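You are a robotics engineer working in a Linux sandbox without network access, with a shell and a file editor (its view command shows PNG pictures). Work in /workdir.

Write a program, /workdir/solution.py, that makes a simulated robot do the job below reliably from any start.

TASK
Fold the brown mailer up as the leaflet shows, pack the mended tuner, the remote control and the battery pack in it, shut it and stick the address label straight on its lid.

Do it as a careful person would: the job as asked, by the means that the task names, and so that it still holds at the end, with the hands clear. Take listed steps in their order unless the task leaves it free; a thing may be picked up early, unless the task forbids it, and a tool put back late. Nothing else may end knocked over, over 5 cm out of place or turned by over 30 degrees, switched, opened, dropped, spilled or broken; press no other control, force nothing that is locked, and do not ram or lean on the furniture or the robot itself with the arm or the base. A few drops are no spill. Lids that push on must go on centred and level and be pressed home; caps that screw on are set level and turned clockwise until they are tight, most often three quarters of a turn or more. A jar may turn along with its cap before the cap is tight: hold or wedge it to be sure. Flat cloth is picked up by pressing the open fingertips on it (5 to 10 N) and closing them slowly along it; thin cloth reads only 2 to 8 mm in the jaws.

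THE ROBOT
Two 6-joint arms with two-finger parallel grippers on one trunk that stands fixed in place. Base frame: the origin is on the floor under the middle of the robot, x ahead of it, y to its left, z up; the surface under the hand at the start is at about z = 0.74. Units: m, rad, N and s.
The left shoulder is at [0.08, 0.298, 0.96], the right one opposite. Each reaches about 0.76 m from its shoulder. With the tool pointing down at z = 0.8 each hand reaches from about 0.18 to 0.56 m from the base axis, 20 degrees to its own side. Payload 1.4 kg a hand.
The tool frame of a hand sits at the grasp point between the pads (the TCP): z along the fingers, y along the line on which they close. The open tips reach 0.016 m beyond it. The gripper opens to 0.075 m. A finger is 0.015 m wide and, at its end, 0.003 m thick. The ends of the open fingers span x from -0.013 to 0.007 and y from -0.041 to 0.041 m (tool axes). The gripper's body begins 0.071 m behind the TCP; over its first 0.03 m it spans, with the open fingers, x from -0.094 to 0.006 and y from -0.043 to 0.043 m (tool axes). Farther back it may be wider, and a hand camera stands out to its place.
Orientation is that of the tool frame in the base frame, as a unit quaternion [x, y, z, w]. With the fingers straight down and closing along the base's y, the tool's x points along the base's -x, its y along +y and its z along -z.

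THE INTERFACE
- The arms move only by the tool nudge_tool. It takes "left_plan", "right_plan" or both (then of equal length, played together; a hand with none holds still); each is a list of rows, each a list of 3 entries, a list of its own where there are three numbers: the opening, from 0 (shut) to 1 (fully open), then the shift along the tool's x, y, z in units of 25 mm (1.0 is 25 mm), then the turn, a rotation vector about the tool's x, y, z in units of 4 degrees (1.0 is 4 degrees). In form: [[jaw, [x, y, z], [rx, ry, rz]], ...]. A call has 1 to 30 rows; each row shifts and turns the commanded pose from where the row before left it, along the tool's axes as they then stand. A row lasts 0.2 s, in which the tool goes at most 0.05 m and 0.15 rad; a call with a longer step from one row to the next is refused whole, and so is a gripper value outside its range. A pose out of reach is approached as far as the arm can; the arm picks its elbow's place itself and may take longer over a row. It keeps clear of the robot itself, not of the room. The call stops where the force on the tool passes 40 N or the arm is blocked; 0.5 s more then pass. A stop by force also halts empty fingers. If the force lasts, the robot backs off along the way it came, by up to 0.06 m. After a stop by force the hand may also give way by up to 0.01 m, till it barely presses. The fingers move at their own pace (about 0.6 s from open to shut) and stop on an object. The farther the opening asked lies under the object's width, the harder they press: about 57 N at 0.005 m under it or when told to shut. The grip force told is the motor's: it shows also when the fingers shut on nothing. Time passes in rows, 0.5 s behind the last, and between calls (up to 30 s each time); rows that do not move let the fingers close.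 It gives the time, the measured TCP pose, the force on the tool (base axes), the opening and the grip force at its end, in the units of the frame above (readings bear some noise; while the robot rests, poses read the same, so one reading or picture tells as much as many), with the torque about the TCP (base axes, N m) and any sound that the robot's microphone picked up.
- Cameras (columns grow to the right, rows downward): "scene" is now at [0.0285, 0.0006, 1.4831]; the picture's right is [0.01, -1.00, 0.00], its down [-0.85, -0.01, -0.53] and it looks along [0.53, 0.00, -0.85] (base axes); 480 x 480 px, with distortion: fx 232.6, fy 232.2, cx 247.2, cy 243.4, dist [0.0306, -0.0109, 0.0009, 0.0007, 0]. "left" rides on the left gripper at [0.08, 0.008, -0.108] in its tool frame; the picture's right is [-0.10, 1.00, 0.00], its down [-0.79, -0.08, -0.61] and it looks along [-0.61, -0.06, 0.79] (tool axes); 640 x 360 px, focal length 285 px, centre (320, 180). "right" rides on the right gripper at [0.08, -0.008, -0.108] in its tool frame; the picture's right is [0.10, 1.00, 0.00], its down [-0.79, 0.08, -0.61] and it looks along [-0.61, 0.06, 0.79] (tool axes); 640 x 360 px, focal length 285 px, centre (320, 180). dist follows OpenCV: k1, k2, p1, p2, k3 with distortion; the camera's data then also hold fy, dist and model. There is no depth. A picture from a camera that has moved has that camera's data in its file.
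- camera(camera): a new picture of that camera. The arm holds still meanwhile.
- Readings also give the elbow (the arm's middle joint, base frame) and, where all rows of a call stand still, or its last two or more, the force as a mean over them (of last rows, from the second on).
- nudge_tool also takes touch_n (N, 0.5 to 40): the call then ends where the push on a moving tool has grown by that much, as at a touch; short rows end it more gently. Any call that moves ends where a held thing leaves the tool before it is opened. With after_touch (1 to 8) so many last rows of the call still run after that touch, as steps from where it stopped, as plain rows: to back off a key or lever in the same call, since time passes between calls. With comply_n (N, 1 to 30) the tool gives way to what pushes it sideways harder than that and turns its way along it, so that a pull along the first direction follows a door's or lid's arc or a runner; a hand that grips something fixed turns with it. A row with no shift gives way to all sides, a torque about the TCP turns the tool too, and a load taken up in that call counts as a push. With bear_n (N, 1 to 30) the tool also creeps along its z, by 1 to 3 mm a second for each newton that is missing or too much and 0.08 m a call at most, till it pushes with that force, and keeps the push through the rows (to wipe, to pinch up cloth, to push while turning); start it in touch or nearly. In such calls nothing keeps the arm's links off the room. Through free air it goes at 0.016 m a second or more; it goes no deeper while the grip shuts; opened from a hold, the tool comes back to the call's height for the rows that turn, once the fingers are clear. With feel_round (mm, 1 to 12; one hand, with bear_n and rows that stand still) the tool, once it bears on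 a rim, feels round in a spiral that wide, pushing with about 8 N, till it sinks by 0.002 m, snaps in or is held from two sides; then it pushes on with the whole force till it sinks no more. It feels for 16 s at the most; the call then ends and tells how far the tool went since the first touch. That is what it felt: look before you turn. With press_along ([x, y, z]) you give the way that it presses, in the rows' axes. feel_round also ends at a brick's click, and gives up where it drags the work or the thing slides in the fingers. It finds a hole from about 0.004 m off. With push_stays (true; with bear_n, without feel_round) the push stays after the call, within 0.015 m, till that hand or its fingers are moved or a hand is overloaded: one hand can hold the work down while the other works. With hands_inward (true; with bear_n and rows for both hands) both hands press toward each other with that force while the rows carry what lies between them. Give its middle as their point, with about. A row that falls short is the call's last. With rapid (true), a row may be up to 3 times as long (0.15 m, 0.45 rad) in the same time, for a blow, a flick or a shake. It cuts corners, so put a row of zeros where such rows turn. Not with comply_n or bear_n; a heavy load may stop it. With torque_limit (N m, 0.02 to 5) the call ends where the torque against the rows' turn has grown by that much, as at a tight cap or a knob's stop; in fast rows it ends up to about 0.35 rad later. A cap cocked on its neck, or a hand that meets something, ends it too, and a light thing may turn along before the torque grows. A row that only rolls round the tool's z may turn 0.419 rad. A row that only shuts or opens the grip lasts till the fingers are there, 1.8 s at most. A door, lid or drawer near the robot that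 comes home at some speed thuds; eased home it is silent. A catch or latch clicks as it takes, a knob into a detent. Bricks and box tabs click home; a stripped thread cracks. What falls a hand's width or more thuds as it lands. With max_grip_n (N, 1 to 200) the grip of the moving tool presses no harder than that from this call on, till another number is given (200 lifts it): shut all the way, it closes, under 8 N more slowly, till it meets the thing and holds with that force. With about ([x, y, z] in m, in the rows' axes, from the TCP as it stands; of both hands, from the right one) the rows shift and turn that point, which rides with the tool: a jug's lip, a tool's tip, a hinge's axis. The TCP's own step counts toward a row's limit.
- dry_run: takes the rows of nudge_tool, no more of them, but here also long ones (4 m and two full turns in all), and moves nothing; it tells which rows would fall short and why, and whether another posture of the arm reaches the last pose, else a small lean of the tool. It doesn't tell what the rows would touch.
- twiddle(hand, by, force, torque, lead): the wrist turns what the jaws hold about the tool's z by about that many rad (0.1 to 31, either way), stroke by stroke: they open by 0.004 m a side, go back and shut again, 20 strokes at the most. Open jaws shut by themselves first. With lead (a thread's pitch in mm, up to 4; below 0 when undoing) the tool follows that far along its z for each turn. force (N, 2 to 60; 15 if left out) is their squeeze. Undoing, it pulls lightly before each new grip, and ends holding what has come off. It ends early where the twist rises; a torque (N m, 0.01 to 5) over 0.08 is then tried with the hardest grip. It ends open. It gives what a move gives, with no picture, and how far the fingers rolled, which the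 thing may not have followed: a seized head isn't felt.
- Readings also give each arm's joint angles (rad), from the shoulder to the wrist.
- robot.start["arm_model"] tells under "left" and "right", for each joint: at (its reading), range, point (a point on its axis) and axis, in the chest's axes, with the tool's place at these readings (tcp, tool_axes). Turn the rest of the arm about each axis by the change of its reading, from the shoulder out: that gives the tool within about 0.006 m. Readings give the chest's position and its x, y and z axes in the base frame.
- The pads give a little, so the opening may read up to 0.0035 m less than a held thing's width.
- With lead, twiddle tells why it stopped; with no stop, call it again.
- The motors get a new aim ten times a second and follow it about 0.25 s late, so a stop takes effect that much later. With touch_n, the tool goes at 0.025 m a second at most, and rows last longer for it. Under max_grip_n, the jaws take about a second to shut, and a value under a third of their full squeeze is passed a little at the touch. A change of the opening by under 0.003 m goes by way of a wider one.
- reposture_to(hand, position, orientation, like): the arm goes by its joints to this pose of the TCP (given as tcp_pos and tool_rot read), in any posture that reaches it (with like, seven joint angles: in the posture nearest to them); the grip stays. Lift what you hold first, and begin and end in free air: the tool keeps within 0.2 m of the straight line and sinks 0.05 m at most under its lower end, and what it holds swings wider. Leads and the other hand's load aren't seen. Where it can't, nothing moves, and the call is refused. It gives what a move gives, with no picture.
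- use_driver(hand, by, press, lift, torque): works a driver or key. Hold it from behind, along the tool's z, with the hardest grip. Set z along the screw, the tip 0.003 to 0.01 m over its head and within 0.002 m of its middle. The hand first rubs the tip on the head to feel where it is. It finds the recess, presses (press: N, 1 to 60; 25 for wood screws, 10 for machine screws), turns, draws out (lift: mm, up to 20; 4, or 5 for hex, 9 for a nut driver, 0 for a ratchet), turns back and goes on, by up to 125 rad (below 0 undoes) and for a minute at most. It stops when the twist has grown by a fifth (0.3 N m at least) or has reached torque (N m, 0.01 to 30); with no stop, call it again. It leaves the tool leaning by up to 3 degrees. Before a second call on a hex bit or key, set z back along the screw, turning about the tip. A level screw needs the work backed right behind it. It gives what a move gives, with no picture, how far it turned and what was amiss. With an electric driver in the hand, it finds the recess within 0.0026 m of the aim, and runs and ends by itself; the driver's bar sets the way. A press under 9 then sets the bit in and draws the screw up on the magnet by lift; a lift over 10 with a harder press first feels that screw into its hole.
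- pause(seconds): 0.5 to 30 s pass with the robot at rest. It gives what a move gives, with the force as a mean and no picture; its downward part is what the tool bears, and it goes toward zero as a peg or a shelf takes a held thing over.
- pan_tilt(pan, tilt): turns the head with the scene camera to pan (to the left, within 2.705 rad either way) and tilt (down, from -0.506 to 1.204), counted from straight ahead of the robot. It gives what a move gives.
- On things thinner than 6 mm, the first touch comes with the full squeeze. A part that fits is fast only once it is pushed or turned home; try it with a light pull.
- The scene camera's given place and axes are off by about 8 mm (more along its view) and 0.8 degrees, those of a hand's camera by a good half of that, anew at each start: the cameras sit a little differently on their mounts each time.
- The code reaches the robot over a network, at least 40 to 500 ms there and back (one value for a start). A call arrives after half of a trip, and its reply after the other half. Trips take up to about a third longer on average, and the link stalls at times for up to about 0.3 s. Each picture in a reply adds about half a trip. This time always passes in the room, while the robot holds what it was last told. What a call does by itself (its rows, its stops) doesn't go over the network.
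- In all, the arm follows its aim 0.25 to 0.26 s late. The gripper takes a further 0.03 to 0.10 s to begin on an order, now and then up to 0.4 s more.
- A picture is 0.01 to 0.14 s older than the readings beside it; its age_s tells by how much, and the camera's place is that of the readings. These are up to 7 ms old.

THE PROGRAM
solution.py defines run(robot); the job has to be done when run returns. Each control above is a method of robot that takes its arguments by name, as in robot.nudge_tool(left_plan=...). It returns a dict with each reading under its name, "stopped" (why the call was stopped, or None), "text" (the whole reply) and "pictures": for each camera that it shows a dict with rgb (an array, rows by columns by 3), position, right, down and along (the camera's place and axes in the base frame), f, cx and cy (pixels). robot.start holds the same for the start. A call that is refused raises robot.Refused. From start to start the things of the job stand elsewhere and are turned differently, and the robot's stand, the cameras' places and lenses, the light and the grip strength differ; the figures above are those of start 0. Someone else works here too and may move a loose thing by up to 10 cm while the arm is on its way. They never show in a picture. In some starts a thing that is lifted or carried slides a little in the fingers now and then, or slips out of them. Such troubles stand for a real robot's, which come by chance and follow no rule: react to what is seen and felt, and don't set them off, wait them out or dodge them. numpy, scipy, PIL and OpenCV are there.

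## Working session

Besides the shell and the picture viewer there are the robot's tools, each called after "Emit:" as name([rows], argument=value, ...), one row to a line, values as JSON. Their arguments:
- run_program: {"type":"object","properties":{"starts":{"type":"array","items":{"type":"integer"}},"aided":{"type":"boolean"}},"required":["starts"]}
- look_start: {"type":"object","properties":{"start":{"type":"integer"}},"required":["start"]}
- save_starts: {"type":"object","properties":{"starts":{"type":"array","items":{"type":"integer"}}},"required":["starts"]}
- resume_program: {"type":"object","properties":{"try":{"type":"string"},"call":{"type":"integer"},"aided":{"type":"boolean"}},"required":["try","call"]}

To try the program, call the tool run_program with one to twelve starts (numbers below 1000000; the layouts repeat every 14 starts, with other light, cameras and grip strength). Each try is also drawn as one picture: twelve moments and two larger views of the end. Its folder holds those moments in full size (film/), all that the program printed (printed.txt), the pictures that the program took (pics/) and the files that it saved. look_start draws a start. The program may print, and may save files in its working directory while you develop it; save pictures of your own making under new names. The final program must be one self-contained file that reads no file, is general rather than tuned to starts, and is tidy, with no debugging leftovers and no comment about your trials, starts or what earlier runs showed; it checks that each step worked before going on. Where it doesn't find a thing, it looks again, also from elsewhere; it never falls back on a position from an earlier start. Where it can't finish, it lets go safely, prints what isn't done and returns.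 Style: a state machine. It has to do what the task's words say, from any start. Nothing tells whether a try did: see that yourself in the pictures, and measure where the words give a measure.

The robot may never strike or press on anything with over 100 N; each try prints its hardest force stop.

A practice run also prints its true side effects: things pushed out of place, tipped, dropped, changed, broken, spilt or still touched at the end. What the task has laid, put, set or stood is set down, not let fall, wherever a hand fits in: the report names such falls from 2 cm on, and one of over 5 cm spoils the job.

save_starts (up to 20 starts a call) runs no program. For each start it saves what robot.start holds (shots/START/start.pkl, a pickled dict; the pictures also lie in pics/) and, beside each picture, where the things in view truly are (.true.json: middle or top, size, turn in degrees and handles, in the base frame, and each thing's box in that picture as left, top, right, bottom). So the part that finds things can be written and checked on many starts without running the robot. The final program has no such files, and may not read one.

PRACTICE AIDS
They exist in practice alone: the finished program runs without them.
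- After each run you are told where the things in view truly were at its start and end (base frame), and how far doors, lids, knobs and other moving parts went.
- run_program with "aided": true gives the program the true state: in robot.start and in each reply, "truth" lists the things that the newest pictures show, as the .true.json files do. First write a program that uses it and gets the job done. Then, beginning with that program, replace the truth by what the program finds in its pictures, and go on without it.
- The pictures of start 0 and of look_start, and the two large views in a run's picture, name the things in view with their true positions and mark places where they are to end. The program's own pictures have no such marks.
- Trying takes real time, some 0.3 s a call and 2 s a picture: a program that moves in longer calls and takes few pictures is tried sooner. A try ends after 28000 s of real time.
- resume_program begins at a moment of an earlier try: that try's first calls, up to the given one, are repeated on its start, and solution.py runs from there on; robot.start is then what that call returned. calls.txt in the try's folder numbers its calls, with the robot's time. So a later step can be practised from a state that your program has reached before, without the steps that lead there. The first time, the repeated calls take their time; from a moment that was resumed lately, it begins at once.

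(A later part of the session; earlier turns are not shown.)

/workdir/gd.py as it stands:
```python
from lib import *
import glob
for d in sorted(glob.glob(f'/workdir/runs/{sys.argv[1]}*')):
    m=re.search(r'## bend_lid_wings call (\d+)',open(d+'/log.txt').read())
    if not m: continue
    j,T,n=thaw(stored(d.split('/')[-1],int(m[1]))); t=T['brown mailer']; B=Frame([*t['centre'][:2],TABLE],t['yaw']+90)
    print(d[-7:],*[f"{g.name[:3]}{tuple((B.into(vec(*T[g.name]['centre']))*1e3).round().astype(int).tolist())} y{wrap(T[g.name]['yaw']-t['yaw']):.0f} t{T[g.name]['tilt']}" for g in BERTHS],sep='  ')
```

```bash
cd /workdir; awk '/^## bend_lid_wings/,/^## turn_parcel/' runs/105_start64/log.txt | cut -c1-175; python3 gd.py 105 2>&1 | cut -c1-200
```

```text
## bend_lid_wings call 534 t 849 13:27:36
#535 bend_lid_wings+11: (422,-55)y39  | re(2,-1,-1)F(-4,3,0)
#536 take_wall+4: (422,-55)y39  | re(-2,3,-4)F(4,-2,0)
   LOOK#540 take_wall+5 q0.42 0.2s mv(8,-2,-0) err(5,-1,-0.6) 
#541 take_wall+6: (422,-55)y39  | re(-2,-1,-2)F(-5,0,2)
#542 take_wall+7: (423,-56)y39 ri=92 | re(-1,-1,-1)F(-5,2,2)w8.6
#543 carry_tray+7: (423,-56)y39  | re(-1,-2,-2)F(-1,1,-3)w8.6
#544 slide+8: (422,0)y1  | re(-1,0,-2)F(1,0,-4)w8.6
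#545 let_go+2: (422,0)y1  | re(0,-1,-1)F(-1,0,0)w8.6
#546 let_go+3: (422,0)y1  | re(0,-2,-1)F(-1,-1,-1)
#547 leave_wall+2: (422,0)y1  | re(1,-1,1)F(1,-1,-3)
   LOOK#551 carry_tray+11 q0.32 1.8s mv(-0,-1,1) err(6,1,-0.1) 
#552 bend_lid_wings+13: (422,0)y1  | le(-1,-1,-2)F(-5,0,0) re(-1,-1,0)F(-4,2,-1)
   !! miss left 9 [  3  51  47  82  43 -74]
   !! miss right 10 [  5  52  45  82  44 -85]
#553 bend_lid_wings+15: (422,0)y1  | le(-2,-2,-4)F(-6,0,-1) re(7,0,-6)F(-3,1,1)
   LOOK#557 bend_lid_wings+16 q0.47 0.6s mv(-3,1,-0) err(3,2,-0.2) Lid=-12/-10 lw=2/2 rw=-0/1
   !! miss left 10 [  8  58  43  82  42 -71]
   !! miss right 12 [ 10  59  41  82  43 -83]
#558 bend_lid_wings+17: (422,0)y1  | le(1,0,-3)F(-7,1,-1) re(9,-1,-4)F(-8,-1,-2)
   !! miss right 2 [ 10  59  41  82  43 -83]
#559 bend_lid_wings+18: (426,1)y1  | le(0,0,-2)F(1,1,0)w2.1 re(4,1,-2)F(6,0,0)w2.1
#561 bend_lid_wings+22: (435,2)y0 Lid=8 T=-4 lw=125 rw=19 | le(-3,2,-1)F(-4,7,3)w2.1 re(-5,0,-4)F(4,0,1)w2.1
#563 bend_lid_wings+23: (440,1)y1 T=-1 lw=65 rw=125 | le(-3,0,-4)F(3,-1,1)w2.1 re(0,3,-3)F(-1,-3,1)w2.1
#564 bend_lid_wings+25: (439,0)y1 lw=61 rw=63 | le(-2,0,-2)F(-1,0,-3)w2.1 re(0,1,-1)F(3,2,-1)w2.1
#565 bend_lid_wings+26: (439,0)y1  | le(-2,0,-2)F(-1,-1,-2) re(0,-2,-2)F(0,-1,-3)
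#566 bend_lid_wings+27: (439,0)y1  | le(0,-2,2)F(2,-2,-1) re(-1,0,1)F(3,2,0)
## bend_tuck call 566 t 912 13:28:58
   !! miss left 5 [  4  48  41  82  29 -75]
#567 bend_tuck+2: (439,0)y1 Lid=0 | le(0,0,-4)F(-4,0,0) re(-5,0,-5)F(-4,2,0)
   LOOK#571 bend_tuck+3 q0.47 0.5s mv(-11,-1,1) err(-1,1,0.1) Lid=2/0 T=-2/-1 lw=61/61 rw=61/63
   !! miss left 2 [ 11  45  54  64  30 -63]
#572 bend_tuck+6: (439,0)y1  | le(-3,-1,-4)F(8,0,2)
#573 bend_tuck+7: (439,0)y1 Lid=2 | le(-2,-2,-4)F(-8,-1,0)w2.1
   !! miss left 3 [ 20  28 148 -82  50 -90]
#574 bend_tuck+10: (438,1)y1 Lid=12 T=80 | le(-1,1,-1)F(0,1,6)w2.3
#575 bend_tuck+11: (436,2)y2 t1 Lid=7 T=40 | le(3,1,-1)F(-5,0,0)w2.1
#576 bend_tuck+12: (436,2)y2 Lid=3 | le(0,0,-3)F(4,-1,0)
#577 bend_tuck+13: (436,2)y2  | le(-1,0,-3)F(3,-1,0)
## lower_lid call 577 t 934 13:29:30
#578 lower_lid+7: (436,2)y2  | le(-1,0,-4)F(-6,-3,1) re(0,-3,-1)F(-7,3,-1)
   LOOK#582 lower_lid+8 q0.43 0.6s mv(-3,1,1) err(-1,0,0.5) B=82 Lid=5/2 T=41
#583 lower_lid+11: (436,2)y2  | le(-2,-3,-1)F(5,2,0) re(-2,0,-4)F(3,-2,-1)
#584 lower_lid+12: (432,0)y3 lw=125 rw=126 | le(-3,-1,-1)F(6,3,-2) re(-3,1,-4)F(4,-3,-3)
#585 lower_lid+14: (412,-1)y2 Lid=45 rt=87 lw=130 rw=136 | le(-14,-6,-7)F(1,3,3) re(-13,5,-3)F(0,-4,2)
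#586 lower_lid+15: (414,0)y3 lw=133 rw=172 | re(-10,4,-5)F(-2,-2,-1)w6.1
#587 lower_lid+18: (409,-2)y0 lw=88 | le(0,0,0)F(-1,-3,-3) re(-6,0,-6)F(4,0,-2)w5.9
## tuck_in call 587 t 955 13:30:06
#588 tuck_in+12: (409,-2)y0 B=91 | le(-1,-1,-1)F(-3,0,-2)
   LOOK#592 tuck_in+13 q0.45 0.4s mv(-13,-3,-3) err(0,0,-0.5) Lid=49/46 lw=88/88
#593 tuck_in+16: (405,-10)y-5 Lid=46 | le(-1,-3,-2)F(-5,4,-1) re(0,-5,-5)F(3,-1,-4)w5.9
#594 tuck_in+17: (404,-10)y-5 T=48 | le(3,-1,3)F(5,-3,2) re(-1,-5,-5)F(2,0,-4)w5.9
#595 tuck_in+18: (404,-11)y-5 T=91 | le(4,-1,2)F(2,-3,5) re(-1,-5,-6)F(5,0,-4)w5.9
#596 tuck_in+19: (404,-11)y-6 Lid=53 T=129 | le(2,-1,4)F(1,-2,1) re(-3,-5,-6)F(4,-3,4)w5.9
   !! miss right 9 [ 16  37 153 -82  31 -92]
#597 tuck_in+20: (405,-11)y-5 Lid=65 T=118 | le(-1,-2,1)F(-1,0,6) re(1,-5,-2)F(1,-2,2)w5.9
   !! miss right 10 [ 16  38 153 -82  31 -92]
#598 tuck_in+21: (405,-11)y-5 rw=156 | re(0,-4,-2)F(1,0,2)
   !! miss right 9 [   0   40  156  -82   16 -100]
#599 tuck_in+22: (405,-11)y-5 rw=125 | re(-4,-1,-3)F(1,0,1)
#600 tuck_in+23: (406,-11)y-5 Lid=69 T=100 rw=103 | le(-2,3,-5)F(-3,2,2)
## press_lid call 600 t 977 13:30:53
#601 press_lid+1: (404,-10)y-5 Lid=84 T=94 | le(8,-4,4)F(-1,1,13)
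#602 press_lid+2: (404,-10)y-5  | le(-1,0,-2)F(-1,0,-1)
#603 press_lid+3: (404,-10)y-5  | le(0,-1,-2)F(0,0,-3) re(-1,-3,0)F(-3,-4,-2)
   LOOK#607 press_lid+4 q0.49 0.5s mv(-3,-5,-5) err(3,3,-0.5) B=86/91 Lid=96/84 T=88/94 rw=90/103
   LOOK#607 press_lid+4 q0.35 0.4s mv(-2,-6,-5) err(3,3,-0.4) B=85/91 Lid=76/84 T=62/94 rw=90/103
## finish_lid call 607 t 990 13:31:15
## turn_parcel call 607 t 990 13:31:15
start56  men(32, 27, 12) y0 t0  bat(28, -56, 11) y92 t0  rem(-30, -2, 11) y-90 t0
start58  men(32, 31, 12) y-180 t0  bat(24, -58, 11) y88 t0  rem(-29, -5, 11) y-90 t0
start59  men(32, 11, 12) y-1 t0  bat(27, -61, 11) y-91 t0  rem(-29, -2, 11) y-93 t0
start61  men(35, 26, 12) y0 t0  bat(27, -57, 11) y-90 t0  rem(-28, 0, 11) y-92 t0
start62  men(34, 21, 12) y2 t0  bat(30, -54, 11) y89 t0  rem(-25, -1, 11) y-90 t0
start63  men(33, 27, 12) y2 t0  bat(29, -53, 11) y-89 t0  rem(-28, -2, 11) y-90 t0
start64  men(32, 30, 12) y-179 t0  bat(27, -55, 11) y89 t0  rem(-30, -2, 11) y-90 t0
start65  men(33, 23, 12) y2 t0  bat(26, -55, 11) y-89 t0  rem(-25, 1, 11) y-90 t0
start66  men(35, 12, 12) y1 t0  bat(27, -61, 11) y-92 t0  rem(-28, 0, 11) y90 t0
start68  men(30, 19, 12) y0 t0  bat(23, -51, 11) y-92 t0  rem(-31, -7, 11) y-90 t0
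start69  men(29, 21, 12) y0 t0  bat(21, -63, 11) y-91 t0  rem(-33, -1, 11) y-91 t0
```

```bash
cd /workdir; cat gm.py; python3 gm.py 105 2>&1 | cut -c1-420; grep -n "^TUNER\|^REMOTE\|^BATTERY" src/*.py
```

```text
from lib import *
import glob
for d in [d for a in sys.argv[1:] for d in sorted(glob.glob(f'/workdir/runs/{a}*'))]:
    m=re.search(r'## bend_lid_wings call (\d+)',open(d+'/log.txt').read())
    if not m: continue
    last=None;out=''
    for n,tag,b in looks(d.split('/')[-1]):
        if n<int(m[1]): continue
        T=thaw(b)[3]
        if 'brown mailer' not in T: continue
        t=T['brown mailer']; B=Frame([*t['centre'][:2],TABLE],t['yaw']+90)
        now={g.name[:3]:np.r_[(B.into(vec(*T[g.name]['centre']))*1e3).round()[:2],wrap(T[g.name]['yaw']-t['yaw'])] for g in BERTHS if g.name in T}
        last=last or {}
            if k in last and np.abs(wrap(v-last[k])).max()>float(os.environ.get("TH",3)): out+=f'\n   {n} {tag} {k} {last[k]}->{v}'
            last[k]=v
    print(d[-11:],out)
105_start56 
   567 press_lid+4 rem [-32.  -1. -90.]->[-36.  -2. -91.]
105_start58 
   555 press_lid+4 rem [-30.  -6. -90.]->[-34.  -6. -90.]
105_start59 
105_start61 
105_start62 
105_start63 
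   557 tuck_in+13 rem [-28.  -3. -90.]->[-32.  -2. -90.]
105_start64 
   571 bend_tuck+3 men [  32.   30. -180.]->[  28.   29. -177.]
   571 bend_tuck+3 rem [-29.  -1. -90.]->[-37.  -8. -86.]
105_start65 
105_start66 
105_start68 
105_start69 
src/d_wares.py:6:TUNER = Thing("mended tuner", 0.099, 0.054, 0.018, "black")
src/d_wares.py:7:REMOTE = Thing("remote control", 0.132, 0.04, 0.016, "grey")
src/d_wares.py:8:BATTERY = Thing("battery pack", 0.026, 0.054, 0.016, "green", 0.9)  # each is gripped across its width
```

```bash
cd /workdir; for r in runs/10[25]_*; do echo -n "${r##*start}:$(grep -m1 'press_lid+1' $r/log.txt | sed 's/.*)y[-0-9]*//') ;"; done; echo; awk '/^## roll_side/,/^## finish_side/' runs/105_start68/log.txt | cut -c1-175;  awk '/^## roll_side/,/^## finish_side/' runs/105_start66/log.txt | head -24 | cut -c1-175
```

```text
43: F=25 Lid=89 T=58 | le(1,-1,-2)F(1,0,10) ;44: Lid=92 T=87 | le(3,0,-6)F(2,-1,10) ;45: Lid=91 T=88 | le(0,1,-7)F(1,-1,10) ;46: Lid=91 T=88 | le(-1,-1,-4)F(1,-2,9) ;47: Lid=85 T=92 | le(10,-8,6)F(0,1,16) ;48: ;49: Lid=91 T=88 | le(-1,0,-5)F(0,0,9) ;50: Lid=91 T=88 | le(3,2,-6)F(1,-1,10) ;51: Lid=91 T=88 | le(3,-3,-3)F(0,-1,8) ;52: Lid=91 T=88 | le(2,-2,-4)F(0,-1,10) ;53: Lid=91 T=88 | le(-1,1,-5)F(0,-1,9) ;55: Lid=91 T=88 lt=90 | le(2,-2,-4)F(2,-1,10) ;56: Lid=91 T=88 | le(4,-2,-4)F(1,0,12) ;57: ;58: Lid=92 T=87 | le(5,0,-4)F(1,0,10) ;59: Lid=91 T=88 | le(-3,2,-6)F(2,-2,9) ;61: Lid=91 T=88 | le(5,-2,-3)F(1,0,11) ;62: Lid=91 T=88 | le(1,-1,-4)F(1,-1,10) ;63: Lid=91 T=88 | le(-1,0,-5)F(2,0,12) ;64: Lid=84 T=94 | le(8,-4,4)F(-1,1,13) ;65: Lid=91 T=88 | le(5,0,-4)F(1,0,10) ;66: Lid=91 T=88 | le(2,1,-4)F(2,-2,7) ;68: Lid=91 T=88 | le(4,-3,-4)F(1,-1,9) ;69: Lid=83 T=95 | le(7,-6,6)F(0,1,15) ;
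## roll_side call 243 t 408 13:18:36
#244 roll_side+16: (433,-59)y-12 lo=53 | le(-2,-2,-4)F(4,0,-4)
   LOOK#248 roll_side+17 q0.41 0.4s mv(2,-0,0) err(2,1,0.6) lo=53/54
#249 roll_side+18: (433,-59)y-12 lbe=91 lo=90 lt=58 li=17 | le(-2,6,-4)F(-2,3,0)
   LOOK#253 roll_side+20 q0.41 0.5s mv(0,0,-0) err(2,1,0.4) lt=59/59
#254 roll_side+21: (433,-59)y-12 lt=66 li=60 | le(-1,0,-1)F(-4,3,2)
#255 roll_side+22: (433,-59)y-12 lfe=90 lt=63 li=116 | le(0,1,1)F(4,-3,2)w11.3
#256 roll_side+23: (434,-59)y-12 lt=62 li=118 | le(0,-1,1)F(2,0,2)w8.9
## latch_side call 256 t 428 13:19:13
#257 latch_side+10: (434,-59)y-12  | le(0,-2,1)F(3,-1,0)w11.1
   LOOK#261 latch_side+11 q0.40 0.4s mv(2,-3,0) err(3,-2,0.6) 
#262 latch_side+12: (434,-59)y-12 lt=59 li=119 | le(-10,3,-8)F(3,-1,2)w11.1
#263 latch_side+13: (436,-60)y-13 lt=66 li=112 | le(-14,0,6)F(-5,0,17)w11.3
#264 clicks_under+1: (436,-60)y-13 lt=69 li=107 | le(-15,-1,4)F(-4,1,23)w13.2
#265 clicks_under+2: (436,-60)y-13 li=111 | le(-15,1,4)F(-6,2,24)w8.6
#266 clicks_under+3: (436,-60)y-13 li=107 | le(-15,-1,4)F(-5,0,24)w13.2
#267 clicks_under+1: (436,-60)y-13  | le(-15,-1,4)F(-5,0,26)w13.2
#268 clicks_under+2: (436,-60)y-13 li=111 | le(-15,1,4)F(-6,3,27)w8.6
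#269 clicks_under+3: (436,-60)y-13 li=107 | le(-15,-1,3)F(-5,0,26)w13.2
#270 let_go+2: (436,-60)y-13  | re(1,0,1)F(-2,-2,5)w2.7
#271 let_go+3: (436,-60)y-13 F=88 rfe=69 rbe=71 | re(2,1,2)F(0,0,2)
#272 leave_wall+2: (436,-60)y-13 F=83 B=91 rfe=73 rbe=63 | re(1,-2,-1)F(0,-1,-4)
#273 clicks_under+1: (436,-60)y-13  | le(-15,-1,4)F(-5,0,26)w13.5
#274 clicks_under+2: (436,-60)y-13 B=83 li=111 | le(-14,1,4)F(-6,1,27)w8.6
#275 clicks_under+3: (436,-60)y-13 t1 lt=75 li=104 | le(-14,-1,3)F(-4,0,25)w12.7
   !! heard: click, click
#276 clicks_under+1: (436,-60)y-13 t1 lt=80 li=100 | le(-15,0,2)F(-5,1,25)w12.7
#277 clicks_under+2: (436,-60)y-13  | le(-14,1,3)F(-4,0,26)w8.6
#278 clicks_under+3: (436,-60)y-14 t1 ro=2 | le(-14,-1,3)F(-4,0,25)w12.7
#279 latch_side+17: (437,-61)y-14 lt=81 li=98 | le(0,-1,7)F(3,-2,0)w12.7
#280 let_go+2: (437,-61)y-14  | le(1,1,0)F(1,0,-1)w12.7
#281 let_go+3: (437,-61)y-14  | le(1,1,0)F(1,0,0)
#282 leave_wall+2: (437,-61)y-14 lw=-4 | le(-2,0,0)F(-1,2,-2)
## finish_side call 282 t 474 13:20:15
## roll_side call 335 t 543 13:22:16
#336 roll_side+16: (422,37)y-1 ro=52 | re(-4,-1,-3)F(1,2,-3)
   LOOK#340 roll_side+17 q0.43 0.4s mv(-1,-1,-0) err(-3,0,0.0) ro=51/52
#341 roll_side+18: (422,37)y-1 rfe=106 rbe=106 ro=92 rt=65 ri=12 | re(-3,-7,-6)F(0,-3,-1)
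   LOOK#345 roll_side+20 q0.47 0.5s mv(5,-0,-1) err(2,0,-0.8) rt=67/65
#346 roll_side+21: (422,37)y-1 rfe=95 rt=85 ri=40 | re(-4,-2,-2)F(-3,-4,2)
#347 roll_side+22: (423,37)y-1 rfe=91 ro=90 rt=69 ri=107 | re(-3,0,11)F(0,2,6)w12.4
#348 roll_side+23: (423,37)y-1 rfe=90 ri=112 | re(-2,-1,11)F(-1,-2,7)w8.9
## latch_side call 348 t 564 13:22:50
#349 latch_side+10: (423,37)y-1 ri=106 | re(-1,-1,11)F(-1,2,5)w12.4
   LOOK#353 latch_side+11 q0.51 0.3s mv(-3,-3,0) err(-2,-2,-0.4) 
   !! stopped in row 6 (right hand): the held thing left the tool; the commanded pose is now the measured one
#357 latch_side+12: (424,35)y-1 ri=109 | re(-7,-1,6)F(0,0,1)w10.8
#358 latch_side+13: (426,35)y0  | re(-10,1,5)F(-5,-1,19)w11.1
#359 clicks_under+1: (426,35)y0 rt=70 ri=108 | re(-11,1,4)F(-4,-1,24)w13.0
#360 clicks_under+2: (426,35)y0 ri=109 | re(-11,-1,3)F(-5,-1,23)w8.6
   !! heard: click, click
#361 clicks_under+3: (426,35)y0 rt=84 ri=96 | re(-11,0,2)F(-4,-1,22)w12.7
#362 let_go+2: (426,35)y0  | le(1,-2,1)F(-1,2,2)w8.6
#363 let_go+3: (426,35)y0 lt=79 | le(1,-1,2)F(1,1,-1)
#364 leave_wall+2: (426,35)y0  | le(-1,1,-1)F(0,1,-2)
#365 latch_side+17: (426,35)y0  | re(-1,1,5)F(2,1,0)w12.7
#366 let_go+2: (426,35)y0  | re(1,-1,0)F(1,1,0)w12.7
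#367 let_go+3: (426,35)y0  | re(1,-1,0)F(1,1,-1)
#368 leave_wall+2: (426,35)y0  | re(-2,-1,-1)F(0,-1,-2)
## finish_side call 368 t 598 13:23:40
## roll_side call 331 t 508 13:20:23
#332 roll_side+16: (437,51)y-1  | le(0,0,-3)F(-2,-2,2)
   LOOK#336 roll_side+17 q0.38 0.4s mv(-1,0,1) err(-3,3,-1.0) lo=51/52
#337 roll_side+18: (437,51)y-1 rbe=89 lo=90 lt=56 li=13 | le(-1,3,-2)F(-1,1,-1)
   LOOK#341 roll_side+20 q0.42 0.4s mv(3,-3,0) err(-1,0,-0.8) T=8 lt=56/56
#342 roll_side+21: (437,51)y-1 lt=99 li=18 | le(-3,1,1)F(-4,2,3)
#343 roll_side+22: (438,51)y-2 lt=73 li=98 | le(0,-3,11)F(0,0,6)w14.4
#344 roll_side+23: (438,51)y-2 F=88 lfe=90 li=107 | le(0,0,11)F(1,0,6)w8.8
## latch_side call 344 t 526 13:20:58
#345 latch_side+10: (438,51)y-2 lt=78 li=102 | le(0,0,11)F(0,1,0)w10.8
   LOOK#349 latch_side+11 q0.44 0.4s mv(1,-0,-0) err(-1,-0,-0.0) T=14
   !! heard: click, click
#350 latch_side+12: (439,51)y-2 rfe=90 lt=84 li=95 | le(-3,1,-1)F(4,-1,-2)w10.8
#351 latch_side+13: (439,51)y-2 rbe=90 lt=90 li=90 | le(-4,0,2)F(0,-2,15)w10.8
#352 clicks_under+1: (439,51)y-3  | le(-6,-1,0)F(0,-1,20)w12.6
#353 clicks_under+2: (439,51)y-3 lt=91 | le(-6,0,0)F(0,0,20)w8.8
#354 clicks_under+3: (439,51)y-2 li=88 | le(-5,-2,0)F(1,-1,19)w12.6
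#355 let_go+2: (439,51)y-2  | re(0,1,2)F(0,-1,4)w2.8
#356 let_go+3: (439,51)y-3 rfe=79 rbe=73 | re(1,2,4)F(0,1,1)
#357 leave_wall+2: (439,51)y-3 F=85 rbe=59 | re(-2,-2,-2)F(0,-2,-3)
#358 latch_side+17: (439,51)y-3  | le(1,0,2)F(2,-1,-1)w12.8
#359 let_go+2: (439,51)y-3  | le(0,1,-1)F(0,-1,0)w12.8
#360 let_go+3: (439,51)y-3  | le(0,1,-1)F(-1,-1,-1)
#361 leave_wall+2: (439,51)y-3  | le(0,0,1)F(0,0,-2)
```

```bash
cd /workdir; cat src/b_cam.py src/c_blank.py; cat pv.py; ls runs/105_start57/pics | grep png | head -20 | tr '\n' ' '
```

```text
# ---------------------------------------------------------------- pictures

class View:
    """A picture with its camera; p and R (columns right, down, along) may be corrected afterwards."""
    doubt = (0.008, 0.012)  # m, rad by which they may be off

    def __init__(self, picture):
        self.rgb = np.asarray(picture["rgb"], np.uint8)
        self.p = np.array(picture["position"], float)
        self.R = Rotation.from_matrix(np.array([picture[k] for k in ("right", "down", "along")]).T).as_matrix()
        self.f = vec(picture["f"], picture.get("fy", picture["f"]))
        self.c = vec(picture["cx"], picture["cy"]) - 0.5
        self.dist = np.array(picture.get("dist", np.zeros(5)), float)
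        self.size = self.rgb.shape[1::-1]

    def project(self, points, p=None, R=None):
        local = (np.asarray(points) - (self.p if p is None else p)) @ (self.R if R is None else R)
        depth = np.maximum(local[..., 2], 1e-3)
        x, y = np.clip(local[..., 0] / depth, -50, 50), np.clip(local[..., 1] / depth, -50, 50)
        if self.dist.any():
            k1, k2, p1, p2, _ = self.dist
            r2 = np.minimum(x * x + y * y, 2.5)
            gain = 1 + r2 * (k1 + k2 * r2) + 2 * (p1 * y + p2 * x)
            x, y = x * gain + p2 * r2, y * gain + p1 * r2
        return np.stack([x * self.f[0] + self.c[0], y * self.f[1] + self.c[1]], -1)

    def rays(self, pixels):
        K = np.array([[self.f[0], 0, self.c[0]], [0, self.f[1], self.c[1]], [0, 0, 1]])
        xy = cv2.undistortPoints(np.asarray(pixels, float).reshape(-1, 1, 2), K, self.dist).reshape(-1, 2)
        return np.c_[xy, np.ones(len(xy))] @ self.R.T

    def on_level(self, pixels, z):
        rays = self.rays(pixels)
        return self.p + rays * ((z - self.p[2]) / rays[:, 2:])

    def inside(self, pixels, margin=0):
        return ((pixels >= margin) & (pixels <= np.array(self.size) - 1 - margin)).all(-1)

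    def warp(self, points, image=None):
        """The picture's colours at a grid of points."""
        uv = self.project(points).astype(np.float32)
        return cv2.remap(self.rgb if image is None else image, uv[..., 0], uv[..., 1], cv2.INTER_LINEAR)


# ---------------------------------------------------------------- the flat blank
# The mailer's own axes: u from the front wall to the lid, v to the left, origin under the middle of its floor.

CARD = 0.003
SLOT = 0.0045


def crease_list():
    """The creases, cuts and slots of the flat blank: two ends and the width of the dark band."""
    lines = [((u, -half), (u, half), 0.006) for u, half in ((-0.064, 0.096), (0.064, 0.096), (0.1377, 0.088), (0.262, 0.084))]
    for s in (1, -1):
        lines += [((-0.058, s * 0.103), (0.058, s * 0.103), 0.006), ((-0.056, s * 0.18), (0.056, s * 0.18), 0.012),
                  ((-0.126, s * 0.1002), (-0.072, s * 0.1002), 0.006), ((0.072, s * 0.1002), (0.126, s * 0.1002), 0.006),
                  ((0.146, s * 0.092), (0.254, s * 0.092), 0.006)]
        for t in (1, -1):
            lines += [((t * 0.0662, s * 0.11), (t * 0.0662, s * 0.154), 0.002), ((t * 0.022, s * 0.0968), (t * 0.045, s * 0.0968), SLOT)]
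    return lines


def crease_pieces(length):
    """The creases cut in short pieces: middles, directions, widths."""
    pieces = []
    for a, b, width in crease_list():
        a, b = vec(*a, CARD), vec(*b, CARD)
        n = max(1, round(np.linalg.norm(b - a) / length))
        pieces += [(a + (b - a) * (i + 0.5) / n, unit(b - a), width) for i in range(n)]
    return [np.array(column) for column in zip(*pieces)]


class Frame:
    def __init__(self, origin, yaw):
        self.o, self.yaw, self.R = np.array(origin, float), yaw, rot(Z, yaw)

    def out(self, points):
        return self.o + np.asarray(points, float) @ self.R.T

    def into(self, points):
        return (np.asarray(points, float) - self.o) @ self.R

    def toward(self, other, share):
        return Frame(self.o + share * (other.o - self.o), self.yaw + share * (other.yaw - self.yaw))


def brownness(rgb):
    """Where a picture shows card or wood."""
    r, g, b = cv2.GaussianBlur(rgb, (0, 0), 1.0).astype(np.float32).transpose(2, 0, 1) + 1
    return (r > 1.25 * b) & (r > 1.02 * g) & (g > 1.1 * b) & (r > 55)


def log_grey(view):
    """Log brightness; not a number where the picture is not brown."""
    grey = np.log(view.rgb.astype(np.float32) @ np.float32([0.35, 0.55, 0.1]) + 4)
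    grey[~ndimage.binary_erosion(ndimage.binary_closing(brownness(view.rgb), iterations=3))] = np.nan
    return grey


def darkness_map(view, frame, us, vs, step):
    """Narrow dark bands, seen from above on a grid in a frame."""
    u, v = np.meshgrid(np.arange(*us, step), np.arange(*vs, step), indexing="ij")
    points = frame.out(np.stack([u, v, np.full_like(u, CARD)], -1))
    grey = view.warp(points, log_grey(view))
    known = np.isfinite(grey) & view.inside(view.project(points), 2)
    grey, weight = np.where(known, grey, 0).astype(np.float32), known.astype(np.float32)

    def blur(size):
        return cv2.GaussianBlur(grey, (0, 0), size / step) / (cv2.GaussianBlur(weight, (0, 0), size / step) + 1e-6)

    return np.clip(blur(0.006) - blur(0.002), -0.03, 0.03) * weight


def match_creases(view, near, reach, turns):
    """The blank's frame by a search within reach of near, and how well the creases match there."""
    step, us, vs = 0.002, vec(-0.13, 0.28), vec(-0.2, 0.2)
    shape = (len(np.arange(*us, step)), len(np.arange(*vs, step)))
    drawn, card = np.zeros(shape, np.float32), np.zeros(shape, np.float32)

    def cell(p):
        return round((p[1] - vs[0]) / step), round((p[0] - us[0]) / step)

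    for a, b, width in crease_list():
        cv2.line(drawn, cell(a), cell(b), 1.0, max(2, round(width / step) - 1))
    for a, b in (((-0.125, -0.14), (0.125, 0.14)), ((-0.055, -0.2), (0.055, 0.2)), ((0.1, -0.1), (0.28, 0.1))):
        cv2.rectangle(card, cell(a), cell(b), 1.0, -1)
    pattern = (cv2.GaussianBlur(drawn, (0, 0), 1.2) - cv2.GaussianBlur(drawn, (0, 0), 3.5)) * card
    best = (-1.0, near)
    for turn in turns:
        frame = Frame(near.o, near.yaw + turn)
        dark = darkness_map(view, frame, us + [-reach, reach], vs + [-reach, reach], step)
        energy = cv2.matchTemplate(dark * dark, card, cv2.TM_CCORR) + 2e-5 * card.sum()
        score = cv2.matchTemplate(dark, pattern, cv2.TM_CCORR) / np.sqrt(energy * (pattern ** 2).sum())
        i, j = np.unravel_index(score.argmax(), score.shape)
        if score[i, j] > best[0]:
            best = (score[i, j], Frame(frame.out([i * step - reach, j * step - reach, 0]), frame.yaw))
    return best[1], best[0]


def find_creases(view, frame, reach, length=0.02):
    """Pieces of crease near where a frame puts them: their middles and directions, and the pixels where they are seen."""
    middles, ways, widths = crease_pieces(length)
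    across = np.abs(np.cross(Z, ways))
    step = 0.0005
    offsets = np.arange(-reach - 0.024, reach + 0.0241, step)
    along = np.linspace(-0.45, 0.45, 15) * length
    points = frame.out(middles[:, None, None] + along[None, :, None, None] * ways[:, None, None]
                       + offsets[None, None, :, None] * across[:, None, None])
    flat = points.reshape(-1, len(offsets), 3)
    grey = np.where(view.inside(view.project(flat), 2), view.warp(flat, log_grey(view)), np.nan)
    dips = []
    for width, profile in zip(widths, grey.reshape(points.shape[:3]).mean(1)):
        gap = round((0.5 * width + 0.002) / step)
        smooth = ndimage.gaussian_filter1d(profile, 0.2 * width / step, truncate=2)
        before, after = np.roll(smooth, gap) - smooth, np.roll(smooth, -gap) - smooth
        dip = np.nan_to_num((before + after) / 2 - 0.25 * np.maximum(np.abs(before - after) - 0.1, 0), nan=-1)
        dips.append(dip / 0.06 * (dip < 0.25) if width > 0.005 else dip / 0.1)
    dips = np.array(dips)
    guess = np.zeros(len(dips))
    if reach > 0.004:
        votes = np.clip(dips - 0.2, 0, np.where(widths > 0.005, 1, 2)[:, None])
        for axis in (0, 1):
            group = across[:, axis] > 0.5
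            guess[group] = best_shear(votes[group], middles[group], offsets, reach)
    near = np.where(np.abs(offsets - guess[:, None]) <= min(reach, 0.004), dips, -1)
    rows, k = np.arange(len(near)), near.argmax(1).clip(1, len(offsets) - 2)
    good = (near[rows, k] > 0.4) & (np.minimum(near[rows, k - 1], near[rows, k + 1]) > 0) & (widths != SLOT)
    return middles[good], ways[good], view.project(frame.out(middles + offsets[k, None] * across))[good]


def best_shear(votes, middles, offsets, reach):
    """The offsets, linear over the blank, that collect the most votes."""
    step = offsets[1] - offsets[0]
    weight = votes.max(1) + 1e-6
    places = middles[:, :2] - np.average(middles[:, :2], 0, weight)
    slopes = np.linspace(-1, 1, 17) * min(0.08, 4 * reach)
    a, b, c = np.meshgrid(slopes, slopes, np.arange(-reach, reach, 2 * step), indexing="ij")
    trials = np.c_[a.ravel(), b.ravel()] @ places.T + c.reshape(-1, 1)
    index = np.rint((trials - offsets[0]) / step).astype(int).clip(0, len(offsets) - 1)
    return trials[votes[np.arange(len(votes)), index].sum(1).argmax()]


def line_misses(view, frame, seen, p=None, R=None):
    """By how many pixels the seen pieces lie beside their lines."""
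    middles, ways, pixels = seen
    a = view.project(frame.out(middles), p, R)
    d = view.project(frame.out(middles + 0.002 * ways), p, R) - a
    return (d[:, 0] * (pixels - a)[:, 1] - d[:, 1] * (pixels - a)[:, 0]) / (np.linalg.norm(d, axis=1) + 1e-9)


def read_blank(view, frame):
    """Places a view's camera by the creases of the blank that it shows, and keeps those. Tells whether they agree well."""
    p, R = view.p, view.R

    def camera(x):
        return p + x[:3], expm(x[3:]) @ R

    x, shown = np.zeros(6), match_creases(view, frame, 0.04, np.arange(-8, 9, 2))[0]
    for reach in (0.012, 0.006, 0.004):
        seen, weights = find_creases(view, shown, reach), 1.0
        if len(seen[0]) < 12:
            return False
        for scale in (10.0, 4.0, 2.0, 1.5):
            x = newton_step(lambda x: np.r_[weights * line_misses(view, frame, seen, *camera(x)), x / np.repeat(view.doubt, 3)], x)
            missed = line_misses(view, frame, seen, *camera(x))
            weights = 1 / np.sqrt(1 + (missed / scale) ** 4)
        (view.p, view.R), shown = camera(x), frame
    fitting = np.abs(missed) < 2
    view.seen = [column[fitting] for column in seen]
    return fitting.sum() >= 20 and fitting.mean() > 0.75


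# ---------------------------------------------------------------- the arms' true geometry

class HandView(View):
    """A hand camera's picture, placed by the arm's corrected geometry."""
    doubt = (0.015, 0.06)

    def __init__(self, picture, arm):
        super().__init__(picture)
        p, R, _ = arm.fk(arm.q)
        self.arm, self.q, self.width = arm, arm.q - PLAY * arm.way, arm.width
        self.on_tool = R.T @ (self.p - p), R.T @ self.R
        self.place()

    def mounted(self):
        return self.on_tool[0] + self.arm.mount[:3], expm(self.arm.mount[3:]) @ self.on_tool[1]

    def place(self):
        p, R, _ = self.arm.true_fk(self.q)
        place, axes = self.mounted()
        self.p, self.R = p + R @ place, R @ axes


def finger_corners(width):
    return np.array([[0.0065, s * (width / 2 + 0.0012), 0.0] for s in (1, -1)])


def find_fingertips(views):
    """Pixels of the two fingers' corners, from pictures with the same opening."""
    view = views[0]
    grey = np.percentile([v.rgb[..., 0] for v in views], 70, axis=0).astype(np.float32)
    found = []
    for x, y in view.project(finger_corners(view.width), *view.mounted()).astype(int):
        patch = cv2.resize(grey[y - 20:y + 20, x - 20:x + 20], None, fx=4, fy=4, interpolation=cv2.INTER_CUBIC)
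        labels, _ = ndimage.label(patch < (np.percentile(patch, 2) + np.percentile(patch, 70)) / 2)
        rows, columns = np.nonzero(labels == np.bincount(labels[labels > 0]).argmax())
        top = rows < rows.min() + 6
        found.append((vec(columns[top].mean() + 0.5, rows.min()) / 4 - 0.5) + [x - 20, y - 20])
    return np.array(found)


def fit_arms(views, frame, tips):
    """Fits the arms' errors and the blank's frame to the creases and fingertips seen; gives the frame."""
    first = {view.arm: view for view in views}
    for view in views:
        view.place()

    def apply(x):
        for arm, errors in zip(first, x[3:].reshape(len(first), -1)):
            if not np.array_equal(errors, arm.errors):
                arm.set_errors(errors.copy())
                for view in views:
                    if view.arm is arm:
                        view.place()
        blank = Frame(frame.o + [x[0], x[1], 0], frame.yaw + np.degrees(x[2]))
        return blank, np.concatenate([line_misses(view, blank, view.seen) for view in views])

    def misses(x):
        out = [apply(x)[1] * weights, x[:3] / [0.03, 0.03, 0.05]]
        for arm, view in first.items():
            out.append((arm.errors - ERROR_GUESS) / ERROR_SPREAD)
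            if arm in tips:
                out.append(2 * (view.project(finger_corners(view.width), *view.mounted()) - tips[arm]).ravel())
        return np.concatenate(out)

    x, weights = np.concatenate([np.zeros(3)] + [arm.errors for arm in first]), 0.4
    for scale in (20.0, 4.0, 2.0, 1.5, 1.5):
        x = newton_step(misses, x)
        blank, missed = apply(x)
        weights = 0.4 / np.sqrt(1 + (missed / scale) ** 4)
    for arm in first:
        arm.goal = Pose(*arm.true_fk(arm.q_goal)[:2], arm.goal.jaw)
    return blank
import sys,glob; from lib import *
run=sys.argv[1]; ims=[]
for n in sys.argv[2:]:
    p=glob.glob(f'/workdir/runs/{run}/pics/{int(n):03d}_*.png')[0] if int(n)>=0 else sorted(glob.glob(f'/workdir/runs/{run}/pics/*.png'))[int(n)]
    i=cv2.imread(p)[...,::-1]
    if 'scene' in p: i=cv2.resize(i[130:310,80:400],None,fx=2,fy=2,interpolation=cv2.INTER_CUBIC)
    ims.append(i)
save(grid(ims,2 if len(ims)>1 else 1))
000_left.png 000_right.png 000_scene.png 005_scene.png 009_left.png 013_left.png 017_left.png 021_left.png 025_left.png 028_left.png 034_right.png 038_right.png 041_right.png 045_right.png 049_right.png 053_right.png 057_scene.png 058_left.png 059_right.png 066_scene.png 
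```

```bash
cd /workdir; python3 pv.py 105_start57 5 9 34 38 45 53; cat lib.py
```

```text
"""offline access to the program's code: from lib import *"""
import os,sys
os.makedirs('/tmp/lib',exist_ok=True); _d=os.getcwd(); os.chdir('/tmp/lib')
import glob as _g
_src=''.join(open(os.environ.get('TRACK',f) if f.endswith('d_track.py') else f).read() for f in sorted(_g.glob('/workdir/src/[a-z]_*.py'))+['/workdir/src/dev.py'])
for _a in os.environ.get('SUBS','').split(';;'):
    if _a: _x,_y=_a.split('=>'); assert _x in _src,_x; _src=_src.replace(_x,_y)
exec(compile(_src,'src','exec')); os.chdir(_d); print=_print
def save(img,name='/workdir/v/a.png'):
    if os.path.exists(name): os.remove(name)
    cv2.imwrite(name,np.ascontiguousarray(img[...,::-1]) if img.ndim==3 else img)
def grid(ims,cols):
    h=max(i.shape[0] for i in ims);w=max(i.shape[1] for i in ims);rows=-(-len(ims)//cols)
    o=np.zeros((rows*h,cols*w,3),np.uint8)
    for k,i in enumerate(ims):
        if i.ndim==2:i=np.dstack([i]*3)
        o[k//cols*h:k//cols*h+i.shape[0],k%cols*w:k%cols*w+i.shape[1]]=i
    return o
import json
def shot(n):
    st=pickle.load(open(f'/workdir/shots/{n}/start.pkl','rb'));T={}
    for c in ['scene','left','right']:
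        for t in json.load(open(f'/workdir/shots/{n}/pics/000_{c}.true.json'))['things']: T[t['name']]=t
    t=T['brown mailer'];return st,T,Frame([*t['centre'][:2],0.74],t['yaw']+90)
def topview(v,B,us,vs,step,z=0.0):
    u,w=np.meshgrid(np.arange(us[1],us[0],-step),np.arange(vs[1],vs[0],-step),indexing='ij')
    return v.warp(B.out(np.stack([u,w,np.full_like(u,z)],-1))).copy()
def looks(run):
    f=open(f'/workdir/runs/{run}/looks.pkl','rb')
    while f.peek(1): yield pickle.load(f)
```

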